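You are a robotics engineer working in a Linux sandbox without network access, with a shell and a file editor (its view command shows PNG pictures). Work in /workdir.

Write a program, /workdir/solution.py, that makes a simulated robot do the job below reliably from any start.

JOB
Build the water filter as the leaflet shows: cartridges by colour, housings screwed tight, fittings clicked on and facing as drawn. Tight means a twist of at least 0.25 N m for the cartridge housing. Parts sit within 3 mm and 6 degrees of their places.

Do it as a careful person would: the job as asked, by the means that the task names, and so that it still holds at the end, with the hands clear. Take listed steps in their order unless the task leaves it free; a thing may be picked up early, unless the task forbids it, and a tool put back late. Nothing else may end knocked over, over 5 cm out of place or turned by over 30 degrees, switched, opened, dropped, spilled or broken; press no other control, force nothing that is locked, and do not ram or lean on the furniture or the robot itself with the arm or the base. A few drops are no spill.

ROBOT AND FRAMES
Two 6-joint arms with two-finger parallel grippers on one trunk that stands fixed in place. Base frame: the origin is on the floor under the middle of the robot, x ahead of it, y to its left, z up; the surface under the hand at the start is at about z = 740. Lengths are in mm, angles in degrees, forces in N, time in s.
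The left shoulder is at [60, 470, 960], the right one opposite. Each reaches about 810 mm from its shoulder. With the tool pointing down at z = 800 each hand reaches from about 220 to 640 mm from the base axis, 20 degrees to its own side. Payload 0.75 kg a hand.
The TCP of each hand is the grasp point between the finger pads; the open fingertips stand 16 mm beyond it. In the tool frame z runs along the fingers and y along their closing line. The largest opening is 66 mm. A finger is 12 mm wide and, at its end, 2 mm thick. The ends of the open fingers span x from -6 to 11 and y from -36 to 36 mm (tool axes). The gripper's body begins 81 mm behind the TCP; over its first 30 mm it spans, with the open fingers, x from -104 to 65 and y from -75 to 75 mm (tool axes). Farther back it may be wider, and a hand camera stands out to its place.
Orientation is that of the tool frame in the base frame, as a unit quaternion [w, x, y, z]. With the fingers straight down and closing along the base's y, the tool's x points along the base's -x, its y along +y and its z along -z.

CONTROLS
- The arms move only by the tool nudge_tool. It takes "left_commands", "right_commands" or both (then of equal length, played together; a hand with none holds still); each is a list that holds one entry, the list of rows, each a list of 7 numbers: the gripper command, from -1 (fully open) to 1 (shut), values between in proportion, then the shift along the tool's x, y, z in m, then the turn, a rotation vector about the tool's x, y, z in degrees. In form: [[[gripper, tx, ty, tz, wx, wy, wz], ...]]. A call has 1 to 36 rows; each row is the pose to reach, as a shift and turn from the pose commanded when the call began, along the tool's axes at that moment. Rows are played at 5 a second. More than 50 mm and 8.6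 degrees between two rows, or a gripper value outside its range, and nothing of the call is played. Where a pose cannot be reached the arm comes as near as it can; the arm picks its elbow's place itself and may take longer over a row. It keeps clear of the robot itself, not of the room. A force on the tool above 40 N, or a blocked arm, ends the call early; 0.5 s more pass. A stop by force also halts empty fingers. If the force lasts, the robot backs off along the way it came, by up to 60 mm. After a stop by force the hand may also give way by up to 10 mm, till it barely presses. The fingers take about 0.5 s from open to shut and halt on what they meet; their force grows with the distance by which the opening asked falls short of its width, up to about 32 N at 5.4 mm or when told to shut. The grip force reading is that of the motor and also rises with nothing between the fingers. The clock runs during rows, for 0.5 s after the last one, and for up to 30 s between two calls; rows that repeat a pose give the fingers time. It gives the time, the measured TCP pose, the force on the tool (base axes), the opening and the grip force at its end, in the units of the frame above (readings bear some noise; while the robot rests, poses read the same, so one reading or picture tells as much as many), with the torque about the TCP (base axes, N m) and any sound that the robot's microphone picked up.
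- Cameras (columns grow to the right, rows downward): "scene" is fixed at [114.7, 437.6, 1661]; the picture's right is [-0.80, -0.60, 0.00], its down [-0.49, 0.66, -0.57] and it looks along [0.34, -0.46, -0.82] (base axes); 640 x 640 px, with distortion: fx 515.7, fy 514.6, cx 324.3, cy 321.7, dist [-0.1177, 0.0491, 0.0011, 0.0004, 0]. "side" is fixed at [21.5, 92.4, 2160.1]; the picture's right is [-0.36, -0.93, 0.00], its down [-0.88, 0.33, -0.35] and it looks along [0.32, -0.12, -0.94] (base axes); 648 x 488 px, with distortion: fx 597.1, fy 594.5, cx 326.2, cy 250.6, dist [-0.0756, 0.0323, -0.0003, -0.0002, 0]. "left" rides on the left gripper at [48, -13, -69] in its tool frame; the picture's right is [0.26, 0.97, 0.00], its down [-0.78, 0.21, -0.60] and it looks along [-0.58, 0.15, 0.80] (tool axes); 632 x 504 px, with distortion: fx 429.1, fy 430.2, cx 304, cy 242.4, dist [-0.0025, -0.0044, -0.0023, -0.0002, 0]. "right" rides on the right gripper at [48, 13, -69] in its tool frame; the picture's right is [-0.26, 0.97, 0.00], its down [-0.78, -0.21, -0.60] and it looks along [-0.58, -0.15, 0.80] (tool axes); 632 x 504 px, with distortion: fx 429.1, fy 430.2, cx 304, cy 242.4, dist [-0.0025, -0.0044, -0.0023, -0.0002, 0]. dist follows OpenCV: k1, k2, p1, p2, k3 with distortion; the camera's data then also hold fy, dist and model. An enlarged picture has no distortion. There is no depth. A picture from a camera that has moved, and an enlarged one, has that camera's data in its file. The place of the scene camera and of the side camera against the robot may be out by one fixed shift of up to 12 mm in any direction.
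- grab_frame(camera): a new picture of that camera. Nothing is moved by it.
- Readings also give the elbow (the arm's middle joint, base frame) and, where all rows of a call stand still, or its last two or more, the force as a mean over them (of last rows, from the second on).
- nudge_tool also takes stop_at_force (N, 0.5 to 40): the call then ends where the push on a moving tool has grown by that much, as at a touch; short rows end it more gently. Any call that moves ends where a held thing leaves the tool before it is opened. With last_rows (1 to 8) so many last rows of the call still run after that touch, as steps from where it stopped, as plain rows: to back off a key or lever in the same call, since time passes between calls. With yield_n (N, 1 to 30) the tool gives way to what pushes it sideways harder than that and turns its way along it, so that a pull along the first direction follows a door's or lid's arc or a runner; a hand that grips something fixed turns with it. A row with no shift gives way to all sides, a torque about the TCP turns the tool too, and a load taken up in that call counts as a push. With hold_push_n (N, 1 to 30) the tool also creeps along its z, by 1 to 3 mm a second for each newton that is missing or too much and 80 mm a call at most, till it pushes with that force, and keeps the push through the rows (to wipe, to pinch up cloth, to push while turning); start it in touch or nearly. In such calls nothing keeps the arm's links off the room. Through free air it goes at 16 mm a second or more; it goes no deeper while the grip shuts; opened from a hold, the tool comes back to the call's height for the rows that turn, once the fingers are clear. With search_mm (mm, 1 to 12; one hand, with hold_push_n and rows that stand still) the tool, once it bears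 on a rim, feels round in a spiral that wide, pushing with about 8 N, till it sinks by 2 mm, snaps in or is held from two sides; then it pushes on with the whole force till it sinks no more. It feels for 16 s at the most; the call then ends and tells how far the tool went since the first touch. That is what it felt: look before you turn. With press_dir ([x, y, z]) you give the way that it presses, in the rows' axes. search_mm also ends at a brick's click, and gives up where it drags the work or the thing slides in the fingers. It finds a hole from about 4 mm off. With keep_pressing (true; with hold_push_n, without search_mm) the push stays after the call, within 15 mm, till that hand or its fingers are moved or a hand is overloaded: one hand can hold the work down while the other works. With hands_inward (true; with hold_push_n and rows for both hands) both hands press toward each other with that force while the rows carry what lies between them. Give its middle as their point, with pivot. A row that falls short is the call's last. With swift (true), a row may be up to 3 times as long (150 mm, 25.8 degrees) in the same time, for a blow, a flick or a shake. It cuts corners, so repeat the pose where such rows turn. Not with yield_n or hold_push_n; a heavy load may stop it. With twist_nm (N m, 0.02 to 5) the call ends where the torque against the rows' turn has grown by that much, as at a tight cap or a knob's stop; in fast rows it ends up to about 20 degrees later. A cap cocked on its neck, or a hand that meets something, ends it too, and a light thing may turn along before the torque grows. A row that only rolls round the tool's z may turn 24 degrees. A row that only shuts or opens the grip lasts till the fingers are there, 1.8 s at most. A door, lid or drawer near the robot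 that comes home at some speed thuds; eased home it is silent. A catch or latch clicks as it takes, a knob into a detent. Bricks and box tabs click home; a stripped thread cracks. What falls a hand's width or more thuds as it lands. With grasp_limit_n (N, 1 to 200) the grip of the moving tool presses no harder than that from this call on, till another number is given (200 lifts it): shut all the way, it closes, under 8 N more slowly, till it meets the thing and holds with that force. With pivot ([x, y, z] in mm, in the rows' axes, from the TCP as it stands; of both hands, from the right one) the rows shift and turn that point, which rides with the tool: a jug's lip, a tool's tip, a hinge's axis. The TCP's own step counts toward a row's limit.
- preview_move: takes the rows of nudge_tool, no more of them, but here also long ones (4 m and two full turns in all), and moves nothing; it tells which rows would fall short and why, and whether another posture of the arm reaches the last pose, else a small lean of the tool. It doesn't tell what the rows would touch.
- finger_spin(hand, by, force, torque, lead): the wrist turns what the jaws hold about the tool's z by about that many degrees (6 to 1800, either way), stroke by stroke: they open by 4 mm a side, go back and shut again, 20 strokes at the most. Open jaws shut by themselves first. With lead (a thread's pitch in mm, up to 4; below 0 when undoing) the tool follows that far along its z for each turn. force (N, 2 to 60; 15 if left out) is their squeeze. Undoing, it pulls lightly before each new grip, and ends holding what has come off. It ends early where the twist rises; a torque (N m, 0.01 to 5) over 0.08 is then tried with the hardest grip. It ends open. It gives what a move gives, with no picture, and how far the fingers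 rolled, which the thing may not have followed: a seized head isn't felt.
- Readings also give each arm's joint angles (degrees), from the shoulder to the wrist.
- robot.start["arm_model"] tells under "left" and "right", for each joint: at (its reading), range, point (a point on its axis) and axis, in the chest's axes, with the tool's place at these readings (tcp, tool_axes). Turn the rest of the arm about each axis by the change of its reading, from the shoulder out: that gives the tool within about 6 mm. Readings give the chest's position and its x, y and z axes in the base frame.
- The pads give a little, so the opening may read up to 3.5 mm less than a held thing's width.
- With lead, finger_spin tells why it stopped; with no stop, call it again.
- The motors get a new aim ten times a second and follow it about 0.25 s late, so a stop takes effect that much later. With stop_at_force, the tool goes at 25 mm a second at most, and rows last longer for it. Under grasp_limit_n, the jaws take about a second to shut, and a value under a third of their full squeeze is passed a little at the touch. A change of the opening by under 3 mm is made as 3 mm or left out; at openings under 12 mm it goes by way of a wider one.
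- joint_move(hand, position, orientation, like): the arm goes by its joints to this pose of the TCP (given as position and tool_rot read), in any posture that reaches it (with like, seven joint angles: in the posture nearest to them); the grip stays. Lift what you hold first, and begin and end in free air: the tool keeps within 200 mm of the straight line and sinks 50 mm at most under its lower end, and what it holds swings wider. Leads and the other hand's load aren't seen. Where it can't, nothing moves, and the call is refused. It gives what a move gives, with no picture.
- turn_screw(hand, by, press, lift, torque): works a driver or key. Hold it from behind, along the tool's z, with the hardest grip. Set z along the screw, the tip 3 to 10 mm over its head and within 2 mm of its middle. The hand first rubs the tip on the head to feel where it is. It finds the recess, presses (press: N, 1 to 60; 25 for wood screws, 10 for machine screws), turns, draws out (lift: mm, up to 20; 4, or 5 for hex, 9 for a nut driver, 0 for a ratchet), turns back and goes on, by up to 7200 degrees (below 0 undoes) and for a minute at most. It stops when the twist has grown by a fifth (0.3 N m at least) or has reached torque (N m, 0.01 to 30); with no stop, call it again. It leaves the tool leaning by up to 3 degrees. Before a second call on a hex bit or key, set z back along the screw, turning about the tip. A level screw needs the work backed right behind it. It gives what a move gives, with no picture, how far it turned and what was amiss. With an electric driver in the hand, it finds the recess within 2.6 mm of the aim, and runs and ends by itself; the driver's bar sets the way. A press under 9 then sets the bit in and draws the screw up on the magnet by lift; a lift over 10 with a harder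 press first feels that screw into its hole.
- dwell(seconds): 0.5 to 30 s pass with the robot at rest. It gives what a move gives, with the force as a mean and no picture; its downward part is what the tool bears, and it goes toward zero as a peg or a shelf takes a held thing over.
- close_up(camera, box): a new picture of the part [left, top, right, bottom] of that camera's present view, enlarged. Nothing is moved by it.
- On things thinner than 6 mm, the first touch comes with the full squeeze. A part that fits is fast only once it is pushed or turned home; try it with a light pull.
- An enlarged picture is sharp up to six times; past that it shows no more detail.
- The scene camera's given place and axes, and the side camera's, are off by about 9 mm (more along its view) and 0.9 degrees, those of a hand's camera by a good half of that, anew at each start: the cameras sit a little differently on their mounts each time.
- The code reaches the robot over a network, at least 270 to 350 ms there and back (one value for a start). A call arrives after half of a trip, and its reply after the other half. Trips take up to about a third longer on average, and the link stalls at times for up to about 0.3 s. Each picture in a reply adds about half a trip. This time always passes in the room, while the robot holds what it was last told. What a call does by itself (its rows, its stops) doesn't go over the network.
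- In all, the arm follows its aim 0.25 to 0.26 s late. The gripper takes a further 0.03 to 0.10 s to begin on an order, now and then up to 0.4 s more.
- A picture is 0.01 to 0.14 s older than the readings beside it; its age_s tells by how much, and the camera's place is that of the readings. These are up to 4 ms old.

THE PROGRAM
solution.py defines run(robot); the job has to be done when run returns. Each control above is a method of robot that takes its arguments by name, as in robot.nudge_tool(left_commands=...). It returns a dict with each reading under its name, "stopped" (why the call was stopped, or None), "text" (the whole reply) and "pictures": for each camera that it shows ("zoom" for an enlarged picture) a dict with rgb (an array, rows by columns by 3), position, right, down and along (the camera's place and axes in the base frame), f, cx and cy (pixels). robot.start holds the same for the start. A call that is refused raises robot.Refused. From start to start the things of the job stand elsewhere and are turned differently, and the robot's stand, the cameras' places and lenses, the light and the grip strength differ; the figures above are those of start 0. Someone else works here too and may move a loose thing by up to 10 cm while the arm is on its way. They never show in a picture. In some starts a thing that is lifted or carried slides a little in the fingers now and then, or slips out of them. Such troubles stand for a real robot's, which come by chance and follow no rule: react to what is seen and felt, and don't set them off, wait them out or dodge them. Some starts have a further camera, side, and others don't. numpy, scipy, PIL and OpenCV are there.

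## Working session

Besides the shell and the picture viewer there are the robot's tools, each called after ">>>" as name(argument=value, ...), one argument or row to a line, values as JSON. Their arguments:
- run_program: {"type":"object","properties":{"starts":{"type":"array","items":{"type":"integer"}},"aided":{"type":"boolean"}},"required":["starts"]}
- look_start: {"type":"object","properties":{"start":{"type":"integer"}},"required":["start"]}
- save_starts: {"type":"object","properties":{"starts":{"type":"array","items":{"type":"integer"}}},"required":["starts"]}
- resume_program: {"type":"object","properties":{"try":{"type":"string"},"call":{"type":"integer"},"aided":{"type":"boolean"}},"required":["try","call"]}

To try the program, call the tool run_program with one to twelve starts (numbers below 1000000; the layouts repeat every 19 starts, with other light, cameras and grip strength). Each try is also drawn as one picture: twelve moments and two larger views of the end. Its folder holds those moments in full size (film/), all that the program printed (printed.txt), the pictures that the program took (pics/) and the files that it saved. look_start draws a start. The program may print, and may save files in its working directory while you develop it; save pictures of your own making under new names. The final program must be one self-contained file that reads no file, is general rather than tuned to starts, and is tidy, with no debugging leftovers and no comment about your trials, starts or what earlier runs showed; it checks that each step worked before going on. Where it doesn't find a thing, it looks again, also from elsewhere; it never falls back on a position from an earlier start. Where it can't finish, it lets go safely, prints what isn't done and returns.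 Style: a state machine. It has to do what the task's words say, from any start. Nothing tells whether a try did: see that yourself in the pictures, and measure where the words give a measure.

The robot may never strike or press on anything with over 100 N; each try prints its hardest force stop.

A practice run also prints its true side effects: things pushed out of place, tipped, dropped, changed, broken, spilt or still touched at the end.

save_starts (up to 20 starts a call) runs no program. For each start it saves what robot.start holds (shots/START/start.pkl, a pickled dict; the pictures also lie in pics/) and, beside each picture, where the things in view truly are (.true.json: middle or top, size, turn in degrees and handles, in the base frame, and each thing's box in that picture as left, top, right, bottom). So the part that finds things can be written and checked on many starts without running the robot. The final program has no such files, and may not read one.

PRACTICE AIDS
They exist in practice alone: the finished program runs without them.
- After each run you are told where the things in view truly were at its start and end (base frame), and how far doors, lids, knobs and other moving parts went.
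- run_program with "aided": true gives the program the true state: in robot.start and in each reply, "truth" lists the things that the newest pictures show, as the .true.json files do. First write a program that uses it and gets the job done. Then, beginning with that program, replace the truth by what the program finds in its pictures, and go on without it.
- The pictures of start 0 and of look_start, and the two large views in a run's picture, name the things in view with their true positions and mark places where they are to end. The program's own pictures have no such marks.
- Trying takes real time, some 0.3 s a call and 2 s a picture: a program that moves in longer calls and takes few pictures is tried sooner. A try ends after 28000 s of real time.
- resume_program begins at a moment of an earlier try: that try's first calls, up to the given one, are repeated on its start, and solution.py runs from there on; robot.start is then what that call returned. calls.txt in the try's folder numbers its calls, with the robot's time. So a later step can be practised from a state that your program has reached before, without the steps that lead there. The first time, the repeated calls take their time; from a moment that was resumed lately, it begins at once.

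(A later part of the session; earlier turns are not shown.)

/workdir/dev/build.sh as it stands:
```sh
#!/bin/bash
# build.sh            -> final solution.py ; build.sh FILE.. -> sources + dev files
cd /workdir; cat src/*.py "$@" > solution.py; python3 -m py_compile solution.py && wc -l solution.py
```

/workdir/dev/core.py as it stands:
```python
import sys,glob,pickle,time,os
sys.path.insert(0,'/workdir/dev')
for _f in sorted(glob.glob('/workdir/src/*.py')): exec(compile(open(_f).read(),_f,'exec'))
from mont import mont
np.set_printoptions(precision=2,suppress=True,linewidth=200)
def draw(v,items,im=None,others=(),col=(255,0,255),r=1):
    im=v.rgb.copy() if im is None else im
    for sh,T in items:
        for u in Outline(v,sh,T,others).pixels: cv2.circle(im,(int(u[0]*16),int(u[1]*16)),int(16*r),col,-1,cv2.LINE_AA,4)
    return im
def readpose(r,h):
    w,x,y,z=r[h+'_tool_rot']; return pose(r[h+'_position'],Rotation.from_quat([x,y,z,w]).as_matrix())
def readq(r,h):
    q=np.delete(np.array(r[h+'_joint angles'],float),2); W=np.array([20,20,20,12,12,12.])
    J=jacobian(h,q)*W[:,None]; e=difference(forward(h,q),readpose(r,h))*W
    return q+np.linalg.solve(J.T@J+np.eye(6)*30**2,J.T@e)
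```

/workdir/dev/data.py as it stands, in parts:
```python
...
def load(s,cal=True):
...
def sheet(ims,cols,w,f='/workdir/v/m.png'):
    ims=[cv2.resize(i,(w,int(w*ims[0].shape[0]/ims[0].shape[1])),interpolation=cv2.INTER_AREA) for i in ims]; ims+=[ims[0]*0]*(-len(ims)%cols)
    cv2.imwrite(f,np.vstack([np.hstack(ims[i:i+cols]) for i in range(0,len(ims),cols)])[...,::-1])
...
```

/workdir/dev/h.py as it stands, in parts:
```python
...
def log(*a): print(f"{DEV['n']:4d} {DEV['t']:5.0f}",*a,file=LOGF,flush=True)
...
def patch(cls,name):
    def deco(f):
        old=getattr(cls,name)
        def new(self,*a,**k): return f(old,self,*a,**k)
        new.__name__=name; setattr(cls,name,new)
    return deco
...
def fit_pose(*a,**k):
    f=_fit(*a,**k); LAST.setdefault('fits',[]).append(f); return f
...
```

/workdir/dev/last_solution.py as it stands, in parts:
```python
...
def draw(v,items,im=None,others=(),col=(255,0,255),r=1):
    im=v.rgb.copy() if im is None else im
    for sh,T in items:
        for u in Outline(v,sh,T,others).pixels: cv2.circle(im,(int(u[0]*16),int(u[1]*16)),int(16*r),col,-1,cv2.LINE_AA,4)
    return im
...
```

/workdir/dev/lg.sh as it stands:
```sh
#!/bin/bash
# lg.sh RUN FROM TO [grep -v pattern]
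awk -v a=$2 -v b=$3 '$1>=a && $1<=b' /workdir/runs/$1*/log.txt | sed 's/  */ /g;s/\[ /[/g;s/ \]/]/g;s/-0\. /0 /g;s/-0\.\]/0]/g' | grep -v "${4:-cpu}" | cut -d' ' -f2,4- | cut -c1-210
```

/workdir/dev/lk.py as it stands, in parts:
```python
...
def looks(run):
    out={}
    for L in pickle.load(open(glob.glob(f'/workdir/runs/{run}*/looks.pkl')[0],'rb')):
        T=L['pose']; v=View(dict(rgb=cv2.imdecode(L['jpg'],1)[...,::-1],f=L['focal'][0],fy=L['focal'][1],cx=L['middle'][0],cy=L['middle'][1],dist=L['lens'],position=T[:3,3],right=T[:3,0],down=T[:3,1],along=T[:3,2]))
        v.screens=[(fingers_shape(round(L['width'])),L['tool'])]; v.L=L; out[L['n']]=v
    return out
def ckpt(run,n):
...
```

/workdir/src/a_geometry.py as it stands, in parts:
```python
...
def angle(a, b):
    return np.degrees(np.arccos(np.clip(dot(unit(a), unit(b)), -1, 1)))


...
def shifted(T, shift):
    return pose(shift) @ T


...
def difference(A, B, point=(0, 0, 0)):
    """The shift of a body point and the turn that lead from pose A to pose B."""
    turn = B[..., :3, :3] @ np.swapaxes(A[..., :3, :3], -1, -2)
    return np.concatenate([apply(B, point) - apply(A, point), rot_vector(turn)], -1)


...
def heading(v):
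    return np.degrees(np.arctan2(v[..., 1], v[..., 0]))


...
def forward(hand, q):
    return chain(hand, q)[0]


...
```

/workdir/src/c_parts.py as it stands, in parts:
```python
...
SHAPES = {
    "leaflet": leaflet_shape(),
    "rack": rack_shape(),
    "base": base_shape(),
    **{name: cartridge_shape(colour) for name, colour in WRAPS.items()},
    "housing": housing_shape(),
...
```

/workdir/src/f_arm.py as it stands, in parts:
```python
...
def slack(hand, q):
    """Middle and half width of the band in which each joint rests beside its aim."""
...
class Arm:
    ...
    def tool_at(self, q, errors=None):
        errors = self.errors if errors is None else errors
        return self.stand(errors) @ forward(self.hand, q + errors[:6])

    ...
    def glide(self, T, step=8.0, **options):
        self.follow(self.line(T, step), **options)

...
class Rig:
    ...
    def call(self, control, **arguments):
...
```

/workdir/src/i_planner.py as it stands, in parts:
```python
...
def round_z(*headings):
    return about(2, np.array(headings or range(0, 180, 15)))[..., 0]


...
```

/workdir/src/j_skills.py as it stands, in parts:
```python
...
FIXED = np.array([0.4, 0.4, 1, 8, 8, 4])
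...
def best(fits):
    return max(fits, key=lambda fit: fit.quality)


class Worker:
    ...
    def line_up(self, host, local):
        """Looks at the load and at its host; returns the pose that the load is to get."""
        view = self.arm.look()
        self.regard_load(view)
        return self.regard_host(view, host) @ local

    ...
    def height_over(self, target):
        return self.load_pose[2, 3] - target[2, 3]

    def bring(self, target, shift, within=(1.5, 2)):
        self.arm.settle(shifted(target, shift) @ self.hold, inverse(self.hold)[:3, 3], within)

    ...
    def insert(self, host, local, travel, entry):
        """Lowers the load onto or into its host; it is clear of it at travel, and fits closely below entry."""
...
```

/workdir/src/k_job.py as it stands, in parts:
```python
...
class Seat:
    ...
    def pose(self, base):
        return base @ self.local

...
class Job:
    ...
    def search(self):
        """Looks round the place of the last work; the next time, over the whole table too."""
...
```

View /workdir/v/m.png

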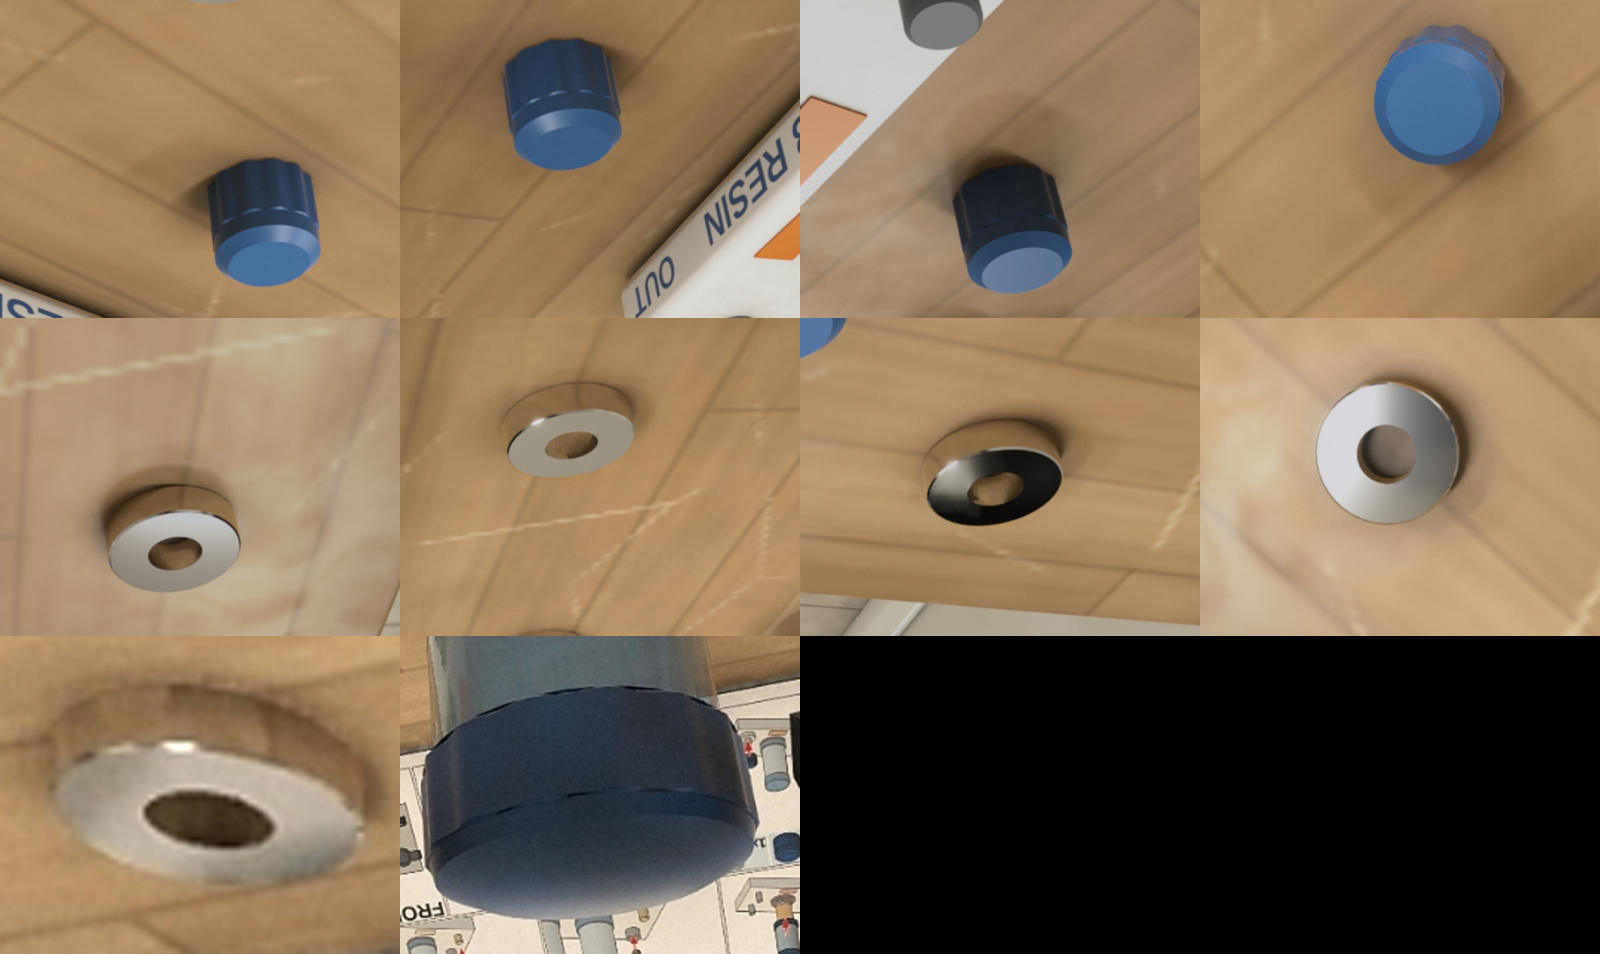

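```bash
cd /workdir && cat > dev/x3.py <<'E'

def feel(s,width,force,rows=6):
    a=s.arm; d=forward(a.hand,a.aim)[:3,:3].T@-Z; t=DEV['t']
    r=s.rig.call('nudge_tool',**{a.hand+'_commands':[[[a.grip,0,0,0,0,0,0]]*rows]},hold_push_n=force,search_mm=width,press_dir=d.tolist())
    log('  FEEL',round(DEV['t']-t),'s',[k for k in r if not k.startswith(('left','right','chest'))] if not DEV.get('k') else ''); DEV['k']=1
    a.aim,a.doubt=a.q-slack(a.hand,a.q)[0],8.0
@patch(Worker,'insert')
def _(old,s,host,local,travel,entry):
    target=s.line_up(host,local)
    for height in sorted({travel,entry},reverse=True):
        s.bring(target,Z*(height+6)); target=s.line_up(host,local)
    for k,peck in enumerate(round_z(0,90,180,270,45,225)*2.5):
        s.bring(target,peck+Z*(entry+2.5),(1.8,1.8))
        feel(s,4 if k<4 else 6,6 if k%2==0 else 10)
        log('  after',difference(target,s.load_pose),'F',s.arm.force,'w',s.arm.width)
        T=s.arm.tool; s.arm.glide(shifted(T,Z*2),free=False); log('  up2',difference(T,s.arm.tool)[:3],s.arm.force)
        s.arm.glide(shifted(s.arm.tool,Z*(entry+7-s.height_over(target))))
        s.gripped=s.hold; target=s.line_up(host,local)
    DEV['mis']=99
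    s.arm.glide(shifted(s.arm.tool,Z*1)); raise SystemError
E
cat > dev/cfg.json <<'E'
{"mishaps":1,"34":{"kinds":["housing"],"resume":"/workdir/runs/034_start34/c0070.pkl"},"46":{"kinds":["collar"],"resume":"/workdir/runs/034_start46/c0069.pkl"},"32":{"kinds":["carbon"],"resume":"/workdir/runs/034_start32/c0069.pkl"}}
E
ls runs/034_start{34,46,32}/c00[67]*.pkl; dev/build.sh dev/h.py dev/x3.py
```

```text
runs/034_start32/c0069.pkl
runs/034_start34/c0070.pkl
runs/034_start46/c0069.pkl
2354 solution.py
```

>>> resume_program(
  try="034_start34",
  call=70,
)

```text
start 34: the program ran to its end; ended at 286 s after 44 calls; force stops 0; side effects: none; picture: runs/035_start34/film.png
truly, at the start (base frame, mm): water filter base middle [560.0, -156.0, 770.0], turned -92.0 degrees; housing seal middle [553.0, 269.0, 766.0], turned -74.0 degrees; sediment cartridge middle [315.0, 54.0, 782.0], turned -129.0 degrees; cartridge plug middle [421.0, -83.0, 750.0], turned -29.0 degrees; housing seal middle [572.0, 203.0, 766.0], turned -74.0 degrees; carbon cartridge middle [355.0, -71.0, 782.0], turned -73.0 degrees; cartridge plug middle [456.0, 46.0, 750.0], turned 101.0 degrees; housing seal middle [590.0, 138.0, 766.0], turned -74.0 degrees; resin cartridge middle [392.0, 105.0, 782.0], turned 63.0 degrees; cartridge plug middle [704.0, 129.0, 750.0], turned -174.0 degrees; inlet strainer middle [444.0, -31.0, 751.0], turned 11.0 degrees; chrome collar middle [685.0, -251.0, 744.0], turned 81.0 degrees; chrome collar middle [318.0, -356.0, 744.0], turned -52.0 degrees; cartridge housing middle [595.0, -394.0, 796.0], turned -89.0 degrees; cartridge housing middle [672.0, -521.0, 768.0], turned 57.0 degrees; cartridge housing middle [511.0, -394.0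, 796.0], turned -95.0 degrees
truly, at the end (base frame, mm): water filter base middle [544.0, -156.0, 770.0], turned -87.0 degrees; housing seal middle [553.0, 269.0, 766.0], turned -74.0 degrees; sediment cartridge middle [315.0, 54.0, 782.0], turned -129.0 degrees; cartridge plug middle [421.0, -83.0, 750.0], turned -29.0 degrees; housing seal middle [572.0, 203.0, 766.0], turned -74.0 degrees; carbon cartridge middle [355.0, -71.0, 782.0], turned -73.0 degrees; cartridge plug middle [456.0, 46.0, 750.0], turned 101.0 degrees; housing seal middle [590.0, 138.0, 766.0], turned -74.0 degrees; resin cartridge middle [392.0, 105.0, 782.0], turned 63.0 degrees; cartridge plug middle [704.0, 129.0, 750.0], turned -174.0 degrees; inlet strainer middle [444.0, -31.0, 751.0], turned 11.0 degrees; chrome collar middle [685.0, -251.0, 744.0], turned 81.0 degrees; chrome collar middle [318.0, -356.0, 744.0], turned -52.0 degrees; cartridge housing middle [595.0, -394.0, 796.0], turned -89.0 degrees; cartridge housing middle [672.0, -521.0, 768.0], turned 57.0 degrees; cartridge housing middle [439.0, -653.0, 796.0], turned 8.0 degrees
Setback: the hand is held up.
Not done: step 5: housing, step 5: housing, step 5: housing.
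seated 0 of 3 calls 114
```

```bash
cd /workdir && sed 's/  */ /g' runs/035_start34/log.txt | grep -v "jaws" | cut -c1-330 | tail -42
```

```text
 0 0 /workdir/runs/035_start34
 70 161 cpu choose 8
 70 161 TRANSFER housing right from [ 511. -395. 796.] tilt 0 lean 30 w 55.0 -> SEAT [563. -73. 780.] tilt 0 lean 30 cost 0.7
 74 180 observe housing q0.91 s1.00 n1 [-0.4 0.6 -2.2 0. -0. -0. ]
 81 192 load housing q0.91 s1.00 n1 [ 2.1 1.4 -0.1 1. -1. -0. ] w 54.8
 84 202 load housing q0.93 s1.00 n1 [ 0.9 1.5 0.1 0.9 -0.5 0. ] w 54.8
 84 202 host base q0.98 s0.28 n1 [ 0.6 -1.2 0.6 -0.3 0.1 0.4]
 84 202 rel [ 2.4 2.7 123.4 1.1 -0.8 -0.1]
 87 208 bring [ 0. 0. 105.] miss [-0.6 -0.3 0.2 -0.1 -0. -0.1] n 3
 88 208 load housing q0.95 s1.00 n1 [-0.5 -0.1 -0.1 -0.1 0.3 -0. ] w 54.8
 88 208 host base q0.98 s0.26 n1 [-0.9 1.9 0.1 -0.1 0.1 -0.3]
 88 208 rel [ -0.6 -2.3 105.4 -0.3 0.3 0.2]
 89 213 bring [ 0. 0. 10.1] miss [ 0.2 -0.1 0.9 0.1 0. -0.3] n 1
 90 213 load housing q0.88 s1.00 n1 [ 0.9 -0.7 -0.1 -0.4 -0.6 0. ] w 54.8
 90 213 host base q0.95 s0.30 n1 [ 0.4 -0.5 0.2 -0. 0.1 -0.1]
 90 213 rel [ 0.5 -0.3 10.6 -0.4 -0.5 -0.2]
 91 215 bring [2.5 0. 6.6] miss [ 0.2 0.3 -1.4 -0. -0.1 0.2] n 1
 92 227 !! stopped in row 6 (right hand): it sank and bears again, or is held from two sides; the commanded pose is now the measured one the right tool went since the first touch: [-3.8, -1.9, -4.9]
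 92 227 FEEL 12 s ['stopped', 'text', 'time', 'the right tool went since the first touch', 'stopped in row 6 (right hand)', 'pictures']
 92 227 after [-0.7 1. -2.6 0.9 -0.1 -0.3] F [ 2.7 2.6 -1.7] w 54.3
 93 229 up2 [0.6 0.5 4.2] [ 4.6 2.1 -2. ]
 95 230 load housing q0.93 s1.00 n1 [-1.2 -0.1 0.5 -0.1 0.8 0. ] w 54.3
 95 230 host base q0.92 s0.31 n1 [ 0. -0.6 -0.1 -0.1 0. -0.1]
 95 230 rel [-2.3 -0.6 4.3 0.2 1.1 -0.2]
 96 233 bring [0. 2.5 6.6] miss [-0.4 0.3 -0.4 -0.1 0.1 0.2] n 1
 97 251 !! the right tool went since the first touch: [-3.2, 0.7, -0.6]
 97 251 FEEL 18 s 
 97 251 after [ 1.1 5.3 -2.1 1.8 -2.2 0.6] F [22. 14.1 8.3] w 54.3
 98 253 up2 [-3.8 -0. 0.1] [ 8.6 6.9 -0.6]
 100 254 load housing q0.95 s1.00 n1 [-1.1 0. 1.2 0.7 0.3 -0. ] w 54.3
 100 254 host base q0.95 s0.30 n4 [-10. 0.4 0.2 0.1 -0. 3.2]
 100 254 rel [-1.3 0.9 -1.8 0.6 0.5 -1.8]
 104 264 MISHAP mount the hand is held up
 104 264 RECOVER
 108 276 load housing q0.97 s1.00 n1 [ 0.5 0.3 0. 0.2 -0.3 0. ] w 54.3
 109 278 bring [0. 0. 6.] miss [ 0.3 0.5 0.4 0. -0.2 0. ] n 1
 110 280 lower -3.0 F0.0 [ 0.3 0.2 -1.4 0.1 0. -0.2] F [-0.8 -1.6 5. ] w 54.3
 114 285 observe housing q0.89 s1.00 n1 [ 0.1 -1.5 -1.6 -0. 0. 0. ]
 114 285 END seated 0 mishaps 1
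```

>>> resume_program(
  try="034_start46",
  call=69,
)

```text
start 46: the program ran to its end; ended at 325 s after 54 calls; force stops 0; side effects: wf collar1 is still touched; picture: runs/036_start46/film.png
truly, at the start (base frame, mm): water filter base middle [490.0, 0.0, 770.0], turned -90.0 degrees; housing seal middle [530.0, 400.0, 766.0], turned -87.0 degrees; sediment cartridge middle [283.0, 218.0, 782.0], turned -47.0 degrees; cartridge plug middle [505.0, 475.0, 750.0], turned 99.0 degrees; housing seal middle [533.0, 332.0, 766.0], turned -87.0 degrees; carbon cartridge middle [365.0, 133.0, 782.0], turned 51.0 degrees; cartridge plug middle [359.0, 456.0, 750.0], turned 101.0 degrees; housing seal middle [536.0, 264.0, 766.0], turned -87.0 degrees; resin cartridge middle [392.0, 316.0, 782.0], turned -93.0 degrees; cartridge plug middle [732.0, 392.0, 750.0], turned -20.0 degrees; inlet strainer middle [308.0, 48.0, 751.0], turned 114.0 degrees; chrome collar middle [359.0, 62.0, 744.0], turned 94.0 degrees; chrome collar middle [356.0, -434.0, 744.0], turned -122.0 degrees; cartridge housing middle [564.0, -252.0, 768.0], turned -19.0 degrees; cartridge housing middle [583.0, -398.0, 768.0], turned 106.0 degrees; cartridge housing middle [390.0, -226.0, 796.0], turned -90.0 degrees
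truly, at the end (base frame, mm): water filter base middle [485.0, -1.0, 770.0], turned -92.0 degrees; housing seal middle [530.0, 400.0, 766.0], turned -87.0 degrees; sediment cartridge middle [283.0, 218.0, 782.0], turned -47.0 degrees; cartridge plug middle [505.0, 475.0, 750.0], turned 99.0 degrees; housing seal middle [533.0, 332.0, 766.0], turned -87.0 degrees; carbon cartridge middle [365.0, 133.0, 782.0], turned 51.0 degrees; cartridge plug middle [359.0, 456.0, 750.0], turned 101.0 degrees; housing seal middle [536.0, 264.0, 766.0], turned -87.0 degrees; resin cartridge middle [392.0, 316.0, 782.0], turned -93.0 degrees; cartridge plug middle [732.0, 392.0, 750.0], turned -20.0 degrees; inlet strainer middle [308.0, 48.0, 751.0], turned 114.0 degrees; chrome collar middle [359.0, 62.0, 744.0], turned 94.0 degrees; chrome collar middle [510.0, -154.0, 804.0], turned 102.0 degrees; cartridge housing middle [564.0, -252.0, 768.0], turned -19.0 degrees; cartridge housing middle [583.0, -398.0, 768.0], turned 106.0 degrees; cartridge housing middle [390.0, -226.0, 796.0], turned -90.0 degrees
on.py", line 2225, in new
    def new(self,*a,**k): return f(old,self,*a,**k)
                                 ~^^^^^^^^^^^^^^^^^
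  File "solution.py", line 2354, in _
    s.arm.glide(shifted(s.arm.tool,Z*1)); raise SystemError
                                          ^^^^^^^^^^^^^^^^^
SystemError

seated 0 of 2 calls 123
```

>>> resume_program(
  try="034_start32",
  call=69,
)

```text
start 32: the program ran to its end; ended at 287 s after 47 calls; force stops 0; side effects: none; picture: runs/037_start32/film.png
truly, at the start (base frame, mm): water filter base middle [509.0, 66.0, 770.0], turned -81.0 degrees; housing seal middle [503.0, 486.0, 766.0], turned -86.0 degrees; sediment cartridge middle [335.0, 238.0, 782.0], turned 15.0 degrees; cartridge plug middle [307.0, 290.0, 750.0], turned 77.0 degrees; housing seal middle [508.0, 418.0, 766.0], turned -86.0 degrees; carbon cartridge middle [295.0, 139.0, 782.0], turned 33.0 degrees; cartridge plug middle [700.0, 322.0, 750.0], turned 70.0 degrees; housing seal middle [512.0, 350.0, 766.0], turned -86.0 degrees; resin cartridge middle [352.0, 443.0, 782.0], turned 73.0 degrees; cartridge plug middle [376.0, 144.0, 750.0], turned 152.0 degrees; inlet strainer middle [659.0, 113.0, 751.0], turned -63.0 degrees; chrome collar middle [535.0, -277.0, 744.0], turned -91.0 degrees; chrome collar middle [280.0, -102.0, 744.0], turned -129.0 degrees; cartridge housing middle [581.0, -179.0, 768.0], turned 3.0 degrees; cartridge housing middle [581.0, -389.0, 768.0], turned 81.0 degrees; cartridge housing middle [453.0, -228.0, 796.0], turned -95.0 degrees
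truly, at the end (base frame, mm): water filter base middle [509.0, 66.0, 770.0], turned -81.0 degrees; housing seal middle [503.0, 486.0, 766.0], turned -86.0 degrees; sediment cartridge middle [335.0, 238.0, 782.0], turned 15.0 degrees; cartridge plug middle [307.0, 290.0, 750.0], turned 77.0 degrees; housing seal middle [508.0, 418.0, 766.0], turned -86.0 degrees; carbon cartridge middle [604.0, 621.0, 782.0], turned -5.0 degrees; cartridge plug middle [700.0, 322.0, 750.0], turned 70.0 degrees; housing seal middle [512.0, 350.0, 766.0], turned -86.0 degrees; resin cartridge middle [352.0, 443.0, 782.0], turned 73.0 degrees; cartridge plug middle [376.0, 144.0, 750.0], turned 152.0 degrees; inlet strainer middle [659.0, 113.0, 751.0], turned -63.0 degrees; chrome collar middle [535.0, -277.0, 744.0], turned -91.0 degrees; chrome collar middle [280.0, -102.0, 744.0], turned -129.0 degrees; cartridge housing middle [581.0, -179.0, 768.0], turned 3.0 degrees; cartridge housing middle [581.0, -389.0, 768.0], turned 81.0 degrees; cartridge housing middle [453.0, -228.0, 796.0], turned -95.0 degrees
Setback: the hand is held up.
Not done: step 3: carbon.
seated 0 of 1 calls 116
```

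```bash
cd /workdir && for r in 036_start46 037_start32; do sed 's/  */ /g;s/the commanded pose is now the measured one/CMD=MEAS/;s/the right tool went since the first touch//;s/the left tool went since the first touch//' runs/$r/log.txt | grep -v "jaws\|host\|^ *[A-Z]\|File\|\^" | cut -c1-200 | tail -n +4 | head -56; done
```

```text
 78 178 load collar q0.67 s0.89 n28 [0.8 0.4 2.2 0.7 0.4 0. ] w 33.8
 80 184 load collar q0.79 s0.86 n1 [ 0.5 0.4 0.7 -0.2 1.3 0. ] w 33.8
 80 184 rel [-0.7 2. 49.4 -0.1 1.2 0.1]
 81 187 bring [ 0. 0. 29.8] miss [ 0.6 -0.8 -1. -0. 0.1 0.1] n 1
 82 187 load collar q0.69 s0.87 n28 [-0. 0. 0. 0.2 0.3 -0. ] w 33.8
 82 187 rel [ 0. -1.1 28.3 -0.2 0. -0.1]
 83 190 bring [ 2.5 0. 26.3] miss [ 1.3 0. 0.7 -0.2 0.2 0. ] n 1
 84 200 !! : [1.8, -10.6, -0.6]
 84 200 FEEL 11 s ['stopped', 'text', 'time', '', 'pictures']
 84 200 after [ 6. -10.3 21.7 0.6 -0.3 -0.5] F [9.9 7.9 8.6] w 33.8
 85 202 up2 [-1.9 -2. 0.3] [6.9 5.6 0. ]
 87 203 load collar q0.77 s0.87 n1 [-0.1 0.1 0.7 -1.3 2. -0. ] w 33.8
 87 203 rel [ 0.6 -16.2 22.9 -2.2 2.9 -0.3]
 91 212 bring [ 0. 2.5 26.3] miss [-1.4 -0.5 -2.9 -0.3 0.3 -0.1] n 4
 92 219 !! stopped in row 6 (right hand): it sank and bears again, or is held from two sides; CMD=MEAS : [0.2, -2.3, -23.6]
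 92 219 FEEL 7 s 
 92 219 after [-0.2 0.6 -1.4 -0.2 -0.3 -0.5] F [ 0. -0.7 5. ] w 33.8
 93 221 up2 [-1. -0.4 0.2] [ 0.1 0.8 -4.2]
 95 223 load collar q0.66 s0.87 n28 [-2.7 -2.6 -3.3 0.2 3.1 -0. ] w 33.8
 95 223 rel [-3.2 -1.2 27. -0.5 1.9 -0.8]
 97 227 bring [-2.5 0. 26.3] miss [ 1.1 0.3 0.5 -0. -0.1 0. ] n 2
 98 247 !! : [-0.8, -0.1, 0.1]
 98 247 FEEL 19 s 
 98 247 after [-1.5 -0.1 -0.2 -0.4 -0.5 -1. ] F [10.4 1. 10.6] w 33.8
 99 248 up2 [-0.8 -0.1 0.2] [15.7 4.7 -0.8]
 101 250 load collar q0.73 s0.87 n1 [ 0.1 0.2 0.2 0.8 -0.2 -0. ] w 33.8
 101 250 rel [-2.1 -0.2 17.8 -0.1 0.6 -0.2]
 105 258 bring [-0. -2.5 26.3] miss [-2.7 0.9 -0.1 -0.1 0.1 0.1] n 4
 106 277 !! : [0.2, 0.6, 0.0]
 106 277 FEEL 19 s 
 106 277 after [-1.1 -0. -0.1 -0.7 -0.1 -1.3] F [-11. -17.9 15.4] w 33.8
 107 279 up2 [0. 0. 0.2] [ 0.4 -9.5 9.4]
 109 281 load collar q0.78 s0.65 n1 [-0. -0.1 -0.1 0.6 0.2 -0. ] w 33.8
 109 281 rel [-2.1 -0.6 6. -0.8 1.1 -1.2]
 113 289 bring [ 1.8 1.8 26.3] miss [-3. 3.1 -0.7 0.1 0. 0.2] n 4
 114 303 !! stopped in row 6 (right hand): it sank and bears again, or is held from two sides; CMD=MEAS : [-0.8, -6.1, -22.5]
 114 303 FEEL 14 s 
 114 303 after [-1.5 -0.6 0. 0.5 -0.1 0.4] F [-1.1 -0.2 6.6] w 33.8
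 115 305 up2 [-0.3 0. 0.3] [ 3.2 1.4 -3.3]
 117 307 load collar q0.73 s0.91 n28 [ -0.4 -0.7 0.1 -11.7 9. -1.3] w 33.8
 117 307 rel [-2.1 -0.7 26.7 -2.4 1.7 0.5]
 118 310 bring [-1.8 -1.8 26.3] miss [-0.2 -1.4 -1.5 -0.2 -0. 0.1] n 1
 119 319 !! stopped in row 6 (right hand): it sank and bears again, or is held from two sides; CMD=MEAS : [0.3, 2.8, -22.4]
 119 319 FEEL 10 s 
 119 319 after [-0.6 0.4 1.2 -0.5 0.1 -0.5] F [-1. -0.9 6.7] w 33.8
 120 321 up2 [-0.8 -0.5 0.2] [ 3.4 2.9 -3.3]
 122 323 load collar q0.71 s0.87 n28 [-1.9 -1.7 -3.7 0.2 0.7 -0. ] w 33.8
 122 323 rel [-2.5 -1.2 26.3 -2.2 1.2 -0.4]
 123 325 Traceback (most recent call last):
 try: job.run()
 state = state()
 try: return f()
 target = worker.insert(base, local, seat.travel, seat.entry)
 def new(self,*a,**k): return f(old,self,*a,**k)
 s.arm.glide(shifted(s.arm.tool,Z*1)); raise SystemError

 78 183 load carbon q0.80 s1.00 n1 [ 0.8 -0.1 0. -0.1 -0.7 -0. ] w 34.1
 80 191 load carbon q0.78 s1.00 n1 [-0.1 0.3 -0.2 0.1 -0. 0. ] w 34.1
 80 191 rel [ 0.2 0.4 40.5 0.1 -0. -0.4]
 81 194 bring [ 0. 0. 22.2] miss [-0.5 -0.7 0.5 0.1 0.2 0.3] n 1
 82 194 load carbon q0.75 s1.00 n1 [ 0.1 -0.1 -0. -0.1 -0.1 -0. ] w 34.1
 82 194 rel [-1. -0.9 22.7 0. 0.1 0.3]
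 85 200 bring [ 2.5 0. 18.7] miss [ 0.2 0.5 -1.7 0.3 0.2 0.2] n 3
 86 210 !! stopped in row 6 (left hand): it sank and bears again, or is held from two sides; CMD=MEAS : [-6.4, 0.7, -15.8]
 86 210 FEEL 10 s ['stopped', 'text', 'time', '', 'stopped in row 6 (left hand)', 'pictures']
 86 210 after [-1.4 -1. 0.1 -0. -0.5 0.5] F [-1.9 1.1 -0.8] w 34.1
 87 211 up2 [-0. 0.4 0.8] [-3.7 1.4 -4.2]
 89 213 load carbon q0.74 s0.98 n1 [ 0.9 0.5 0.4 0.5 -0.8 -0. ] w 34.1
 89 213 rel [-1.7 0.8 18. 0.7 -0.8 0.3]
 90 216 bring [ 0. 2.5 18.7] miss [-0.3 0.8 -0.5 0. -0. 0.2] n 1
 91 222 !! stopped in row 6 (left hand): it sank and bears again, or is held from two sides; CMD=MEAS : [1.3, -3.3, -16.1]
 91 222 FEEL 6 s 
 91 222 after [ 2. -2.6 0.1 -1.3 0. -0.1] F [-4.9 3. 2.6] w 34.1
 92 224 up2 [-0.4 -0.2 2.1] [-4.2 3.1 -3.4]
 94 226 load carbon q0.77 s1.00 n1 [-1.4 2.4 0.5 2. 1.2 -0. ] w 34.1
 94 226 rel [-1. 0.9 17.1 1. 1.6 -0.4]
 96 230 bring [-2.5 0. 18.7] miss [-0.1 -0.4 -0.6 0.1 0.1 0.1] n 2
 97 249 !! : [-2.2, 5.4, 0.5]
 97 249 FEEL 19 s 
 97 249 after [-2.4 4.3 0.4 -0.9 -0.2 -1.8] F [-8.5 1.8 5.1] w 34.1
 98 250 up2 [0.1 0.3 0.5] [-6.4 0.4 -3.8]
 100 252 load carbon q0.81 s0.95 n1 [ 4.2 -7.4 1. -6.1 -3.4 0.1] w 34.1
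 100 252 rel [ 0.1 0.4 10.5 -6.2 -2.7 -2. ]
 104 261 MISHAP mount the hand is held up
 104 261 RECOVER
 109 274 load carbon q0.82 s0.96 n1 [ 2.4 1.8 0.2 1.5 -2. 0. ] w 34.1
 111 279 bring [0. 0. 6.] miss [-1.3 1.8 -0.3 0.2 0.1 0.1] n 2
 112 281 lower -3.0 F0.0 [-1.7 1.5 -0.1 0.1 0.2 0.2] F [-3.5 0.6 6.4] w 34.1
 116 286 observe carbon q0.71 s1.00 n1 [-1.6 1.4 0.3 -0.2 0.2 0. ]
 116 286 END seated 0 mishaps 1
```

```bash
cd /workdir && dev/lg.sh 034_start34 250 322 "cpu" | grep -v "host" | tail -22; cat > /tmp/q.py <<'E'
import sys; sys.path.insert(0,'/workdir/dev')
from lk import *
arms,W,_=ckpt('034_start34',229)
prev=None
for h,k,t,a0,aims,q0,q,ok,F,M in pickle.load(open('/workdir/runs/034_start34/fr.pkl','rb')):
    if 300<k<322:
        T=arms[h].tool_at(q); A=arms[h].tool_at(aims[-1])
        print(k,len(aims),ok,'tcp',T[:3,3].round(1),'aim-',(A[:3,3]-T[:3,3]).round(1),'yaw',heading(T[:3,1]).round(1),heading(A[:3,1]).round(1),'lean',angle(T[:3,2],-Z).round(1),'F',F,'M',M,'q',q.round())
E
python3 /tmp/q.py
```

```text
276 jaws 66.0 -> 66.0 [-3.5 -3.4 -16.3]
278 jaws 0 -> 55.0 [-2.4 1.5 0.2]
284 turn False 0.09 [-5. -5.8 7.5] at 9 of 10 lean 40.0 [-3.9 1.9 -0.6]
285 jaws 66.0 -> 65.8 [-4.1 -3. -14.7]
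290 jaws 0 -> 55.0 [-2.8 1.5 -0.7]
291 turn False 0.13 [-4.7 -5.9 8.4] at 8 of 10 lean 40.0 [-4. 2. 0.6]
292 jaws 66.0 -> 66.0 [-3.6 -3.9 -17.3]
298 jaws 0 -> 54.3 [-2.3 1. -0.5]
299 turn False 0.20 [-4.9 -4.7 8.5] at 8 of 10 lean 40.0 [-4.5 2.2 -0.2]
300 jaws 66.0 -> 66.0 [-3.8 -3.9 -15.4]
302 jaws 0 -> 55.0 [-2.2 1.5 0.1]
308 turn False 0.06 [-4.4 -5.3 8.5] at 9 of 10 lean 40.0 [-5.2 1.8 -0.8]
309 jaws 66.0 -> 66.0 [-3.4 -3.5 -14.6]
311 jaws 0 -> 55.2 [-2.8 1.9 0.5]
312 turn False 0.25 [-4.1 -5.4 7.9] at 7 of 10 lean 40.0 [-5.3 2.4 -0.6]
313 jaws 66.0 -> 66.0 [-2.9 -3.6 -14.4]
315 jaws 0 -> 55.0 [-2. 1. 0.1]
319 turn True 0.53 [-2. -5.4 6.1] at 8 of 10 lean 40.0 [-4.4 -1.8 -11.]
320 jaws 66.0 -> 66.0 [-4. -1.9 -11.7]
322 check housing q0.52 s0.69 [-0.8 -3.3 6.4 -2.8 15.3 0.4]
322 MISHAP check the housing does not sit right
322 RECOVER
301 23 True tcp [562.  -74.3 881.2] aim- [3.4 0.6 9.5] yaw 176.8 176.6 lean 40.0 F [-12.2  -5.6   0.2] M [-0.03 -0.14 -0.14] q [ 27.  51.  53.  43.  60. -74.]
302 5 True tcp [560.  -72.9 881.4] aim- [ 5.4 -0.5  9.7] yaw 177.4 176.7 lean 40.1 F [-3.  -2.2  8.8] M [-0.25  0.17  0.18] q [ 27.  51.  52.  43.  61. -74.]
303 24 True tcp [557.  -72.7 879.6] aim- [-1.5 -1.7 -8.8] yaw 100.8 101.2 lean 39.9 F [-4.9 -6.   9. ] M [0.57 0.05 0.11] q [ 44.  42.  69. -31.  39.  56.]
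304 3 True tcp [556.8 -72.9 879.6] aim- [-2.7 -2.  -8.8] yaw 96.7 96.3 lean 39.8 F [-1.1 -2.6  6.3] M [ 0.38 -0.11  0.1 ] q [ 45.  43.  67. -33.  43.  60.]
305 3 True tcp [557.1 -72.9 879.8] aim- [-2.9 -1.6 -8.8] yaw 93.6 93.4 lean 39.8 F [-0.6 -2.2  6.5] M [ 0.43 -0.13  0.16] q [ 45.  44.  65. -34.  46.  63.]
306 3 True tcp [557.2 -72.9 879.8] aim- [-2.9 -1.2 -8.6] yaw 91.0 90.4 lean 39.9 F [-2.5 -4.4  7.3] M [ 0.26 -0.06  0.13] q [ 46.  45.  64. -35.  48.  66.]
307 3 True tcp [557.1 -72.8 879.8] aim- [-2.8 -0.9 -8.4] yaw 87.6 87.4 lean 40.0 F [-3.6 -5.2  8.3] M [ 0.24 -0.02  0.16] q [ 46.  46.  61. -36.  51.  69.]
308 3 True tcp [556.9 -73.  879.4] aim- [-2.4 -0.3 -7.9] yaw 84.7 84.4 lean 40.0 F [-4.4 -5.3  8.5] M [ 0.31 -0.07  0.18] q [ 47.  47.  59. -36.  54.  72.]
309 3 True tcp [553.9 -76.2 864.9] aim- [0.6 2.9 6.6] yaw 84.1 84.4 lean 38.7 F [-4.7 -5.5  1.6] M [ 0.1  -0.08  0.13] q [ 47.  48.  59. -36.  55.  72.]
310 25 True tcp [562.  -74.9 880.3] aim- [3.5 1.2 9.8] yaw 176.5 176.6 lean 40.0 F [-11.8  -4.6   0.9] M [ 0.03 -0.16 -0.13] q [ 27.  50.  53.  43.  60. -74.]
311 5 True tcp [559.3 -73.1 880.7] aim- [ 6.1 -0.7  9.5] yaw 177.4 176.5 lean 40.0 F [-14.6  -7.2   1.1] M [ 0.08 -0.27 -0.09] q [ 28.  50.  53.  43.  61. -74.]
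312 24 True tcp [556.8 -72.5 878.8] aim- [-1.3 -1.9 -8.7] yaw 102.5 101.2 lean 40.1 F [-4.1 -5.4  7.9] M [ 0.28 -0.04  0.55] q [ 44.  42.  70. -32.  39.  54.]
313 3 True tcp [554.3 -75.7 864.6] aim- [1.2 1.3 5.5] yaw 101.3 101.2 lean 38.5 F [-3.3 -2.9  1.7] M [ 0.09 -0.07  0.1 ] q [ 44.  43.  70. -31.  40.  55.]
314 21 True tcp [561.8 -74.4 879.3] aim- [ 3.7  0.7 10.1] yaw 176.9 176.6 lean 40.0 F [-12.3  -4.5   0.1] M [ 0.02 -0.13 -0.13] q [ 27.  51.  53.  43.  60. -74.]
315 5 True tcp [559.9 -73.5 879.4] aim- [5.4 0.  9.9] yaw 177.3 176.8 lean 40.0 F [-8.8 -3.9  2.8] M [-0.21 -0.12 -0.17] q [ 27.  51.  53.  43.  60. -74.]
316 24 True tcp [556.9 -75.5 869.6] aim- [-1.4  1.1 -0. ] yaw 102.8 101.2 lean 39.1 F [-4.6 -6.5  5. ] M [-0.08 -0.15  0.55] q [ 44.  43.  69. -32.  40.  53.]
317 3 True tcp [557.  -76.1 868.8] aim- [-3.2 -1.4 -7.8] yaw 99.8 98.4 lean 39.4 F [-0.4 -3.2  6.4] M [0.3  0.03 0.5 ] q [ 45.  44.  68. -34.  43.  57.]
318 3 True tcp [556.4 -76.4 868. ] aim- [-2.6 -0.7 -6.8] yaw 96.7 95.4 lean 39.3 F [-1.6 -4.4  6.6] M [0.35 0.   0.6 ] q [ 45.  45.  66. -35.  46.  60.]
319 3 True tcp [557.6 -76.7 867.9] aim- [-4.4  0.2 -6.9] yaw 94.6 92.4 lean 39.0 F [-2.  -5.4  6.1] M [ 0.09 -0.05  0.76] q [ 46.  46.  64. -35.  48.  61.]
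320 4 True tcp [554.  -78.4 856.4] aim- [-0.7  1.9  4.6] yaw 92.1 92.4 lean 38.0 F [-1.4 -2.5  1.4] M [ 0.14 -0.09  0.08] q [ 46.  47.  63. -35.  49.  64.]
321 8 True tcp [526.2 -77.7 892.1] aim- [ 0.3  3.  30.6] yaw 92.1 92.1 lean 38.1 F [ 7.1  7.9 -1.8] M [ 0.16 -0.06  0.09] q [ 48.  40.  69. -35.  51.  65.]
```

```bash
cd /workdir && ls runs/034_start34/film/; grep -n "^31[0-9] \|^32[0-9] " runs/034_start34/calls.txt | cut -d: -f2 | tr '\n' ';'; cat > /tmp/q.py <<'E'
import sys; sys.path.insert(0,'/workdir/dev')
from lk import *
from data import sheet
L=looks('034_start34'); ims=[]
for n in (252,322,328,332):
    v=L[n]; B=v.L['things'][0][1]
    st=search([v],SHAPES['base'],B,30,range(-15,16,2))
    f=best(fit_pose([v],SHAPES['base'],T,FIXED/4) for _,T in st); print(n,f.quality,f.seen,difference(B,f.pose),B[:3,3])
    ims.append(draw(v,[(SHAPES['base'],B),(SHAPES['housing'],B@pose([-84,0,34.5]))]))
sheet(ims,2,632)
E
python3 /tmp/q.py
```

```text
00_0s.png
01_25s.png
02_59s.png
03_88s.png
04_120s.png
05_161s.png
06_247s.png
07_306s.png
08_380s.png
09_474s.png
10_622s.png
11_766s.png
310 688.8 s nudge_tool;311 691.1 s nudge_tool;312 696.8 s nudge_tool;313 698.4 s nudge_tool;314 703.5 s nudge_tool;315 705.5 s nudge_tool;316 711.6 s nudge_tool;317 713.1 s nudge_tool;318 714.5 s nudge_tool;319 716.0 s nudge_tool;320 717.9 s nudge_tool;321 720.3 s nudge_tool;322 720.7 s grab_frame;323 722.2 s nudge_tool;324 723.9 s nudge_tool;325 726.3 s nudge_tool;326 728.8 s nudge_tool;327 734.5 s nudge_tool;328 734.9 s grab_frame;329 737.5 s nudge_tool;252 0.5476995949235932 0.12943262411347517 [-27.76  10.29  -0.27  -0.08   0.02 -10.95] [ 560.28 -157.35  740.  ]
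322 0.7722980454319813 0.10971223021582734 [-10.09  -3.46   0.01   0.27   0.14   2.35] [ 560.28 -157.35  740.  ]
328 0.6977839302226747 0.7345132743362832 [-10.68  -3.69  -0.02  -0.09   0.22   1.99] [ 560.28 -157.35  740.  ]
332 0.6590369980571494 0.49911504424778763 [-10.66  -3.85   0.38   0.1    0.27   2.1 ] [ 560.28 -157.35  740.  ]
```

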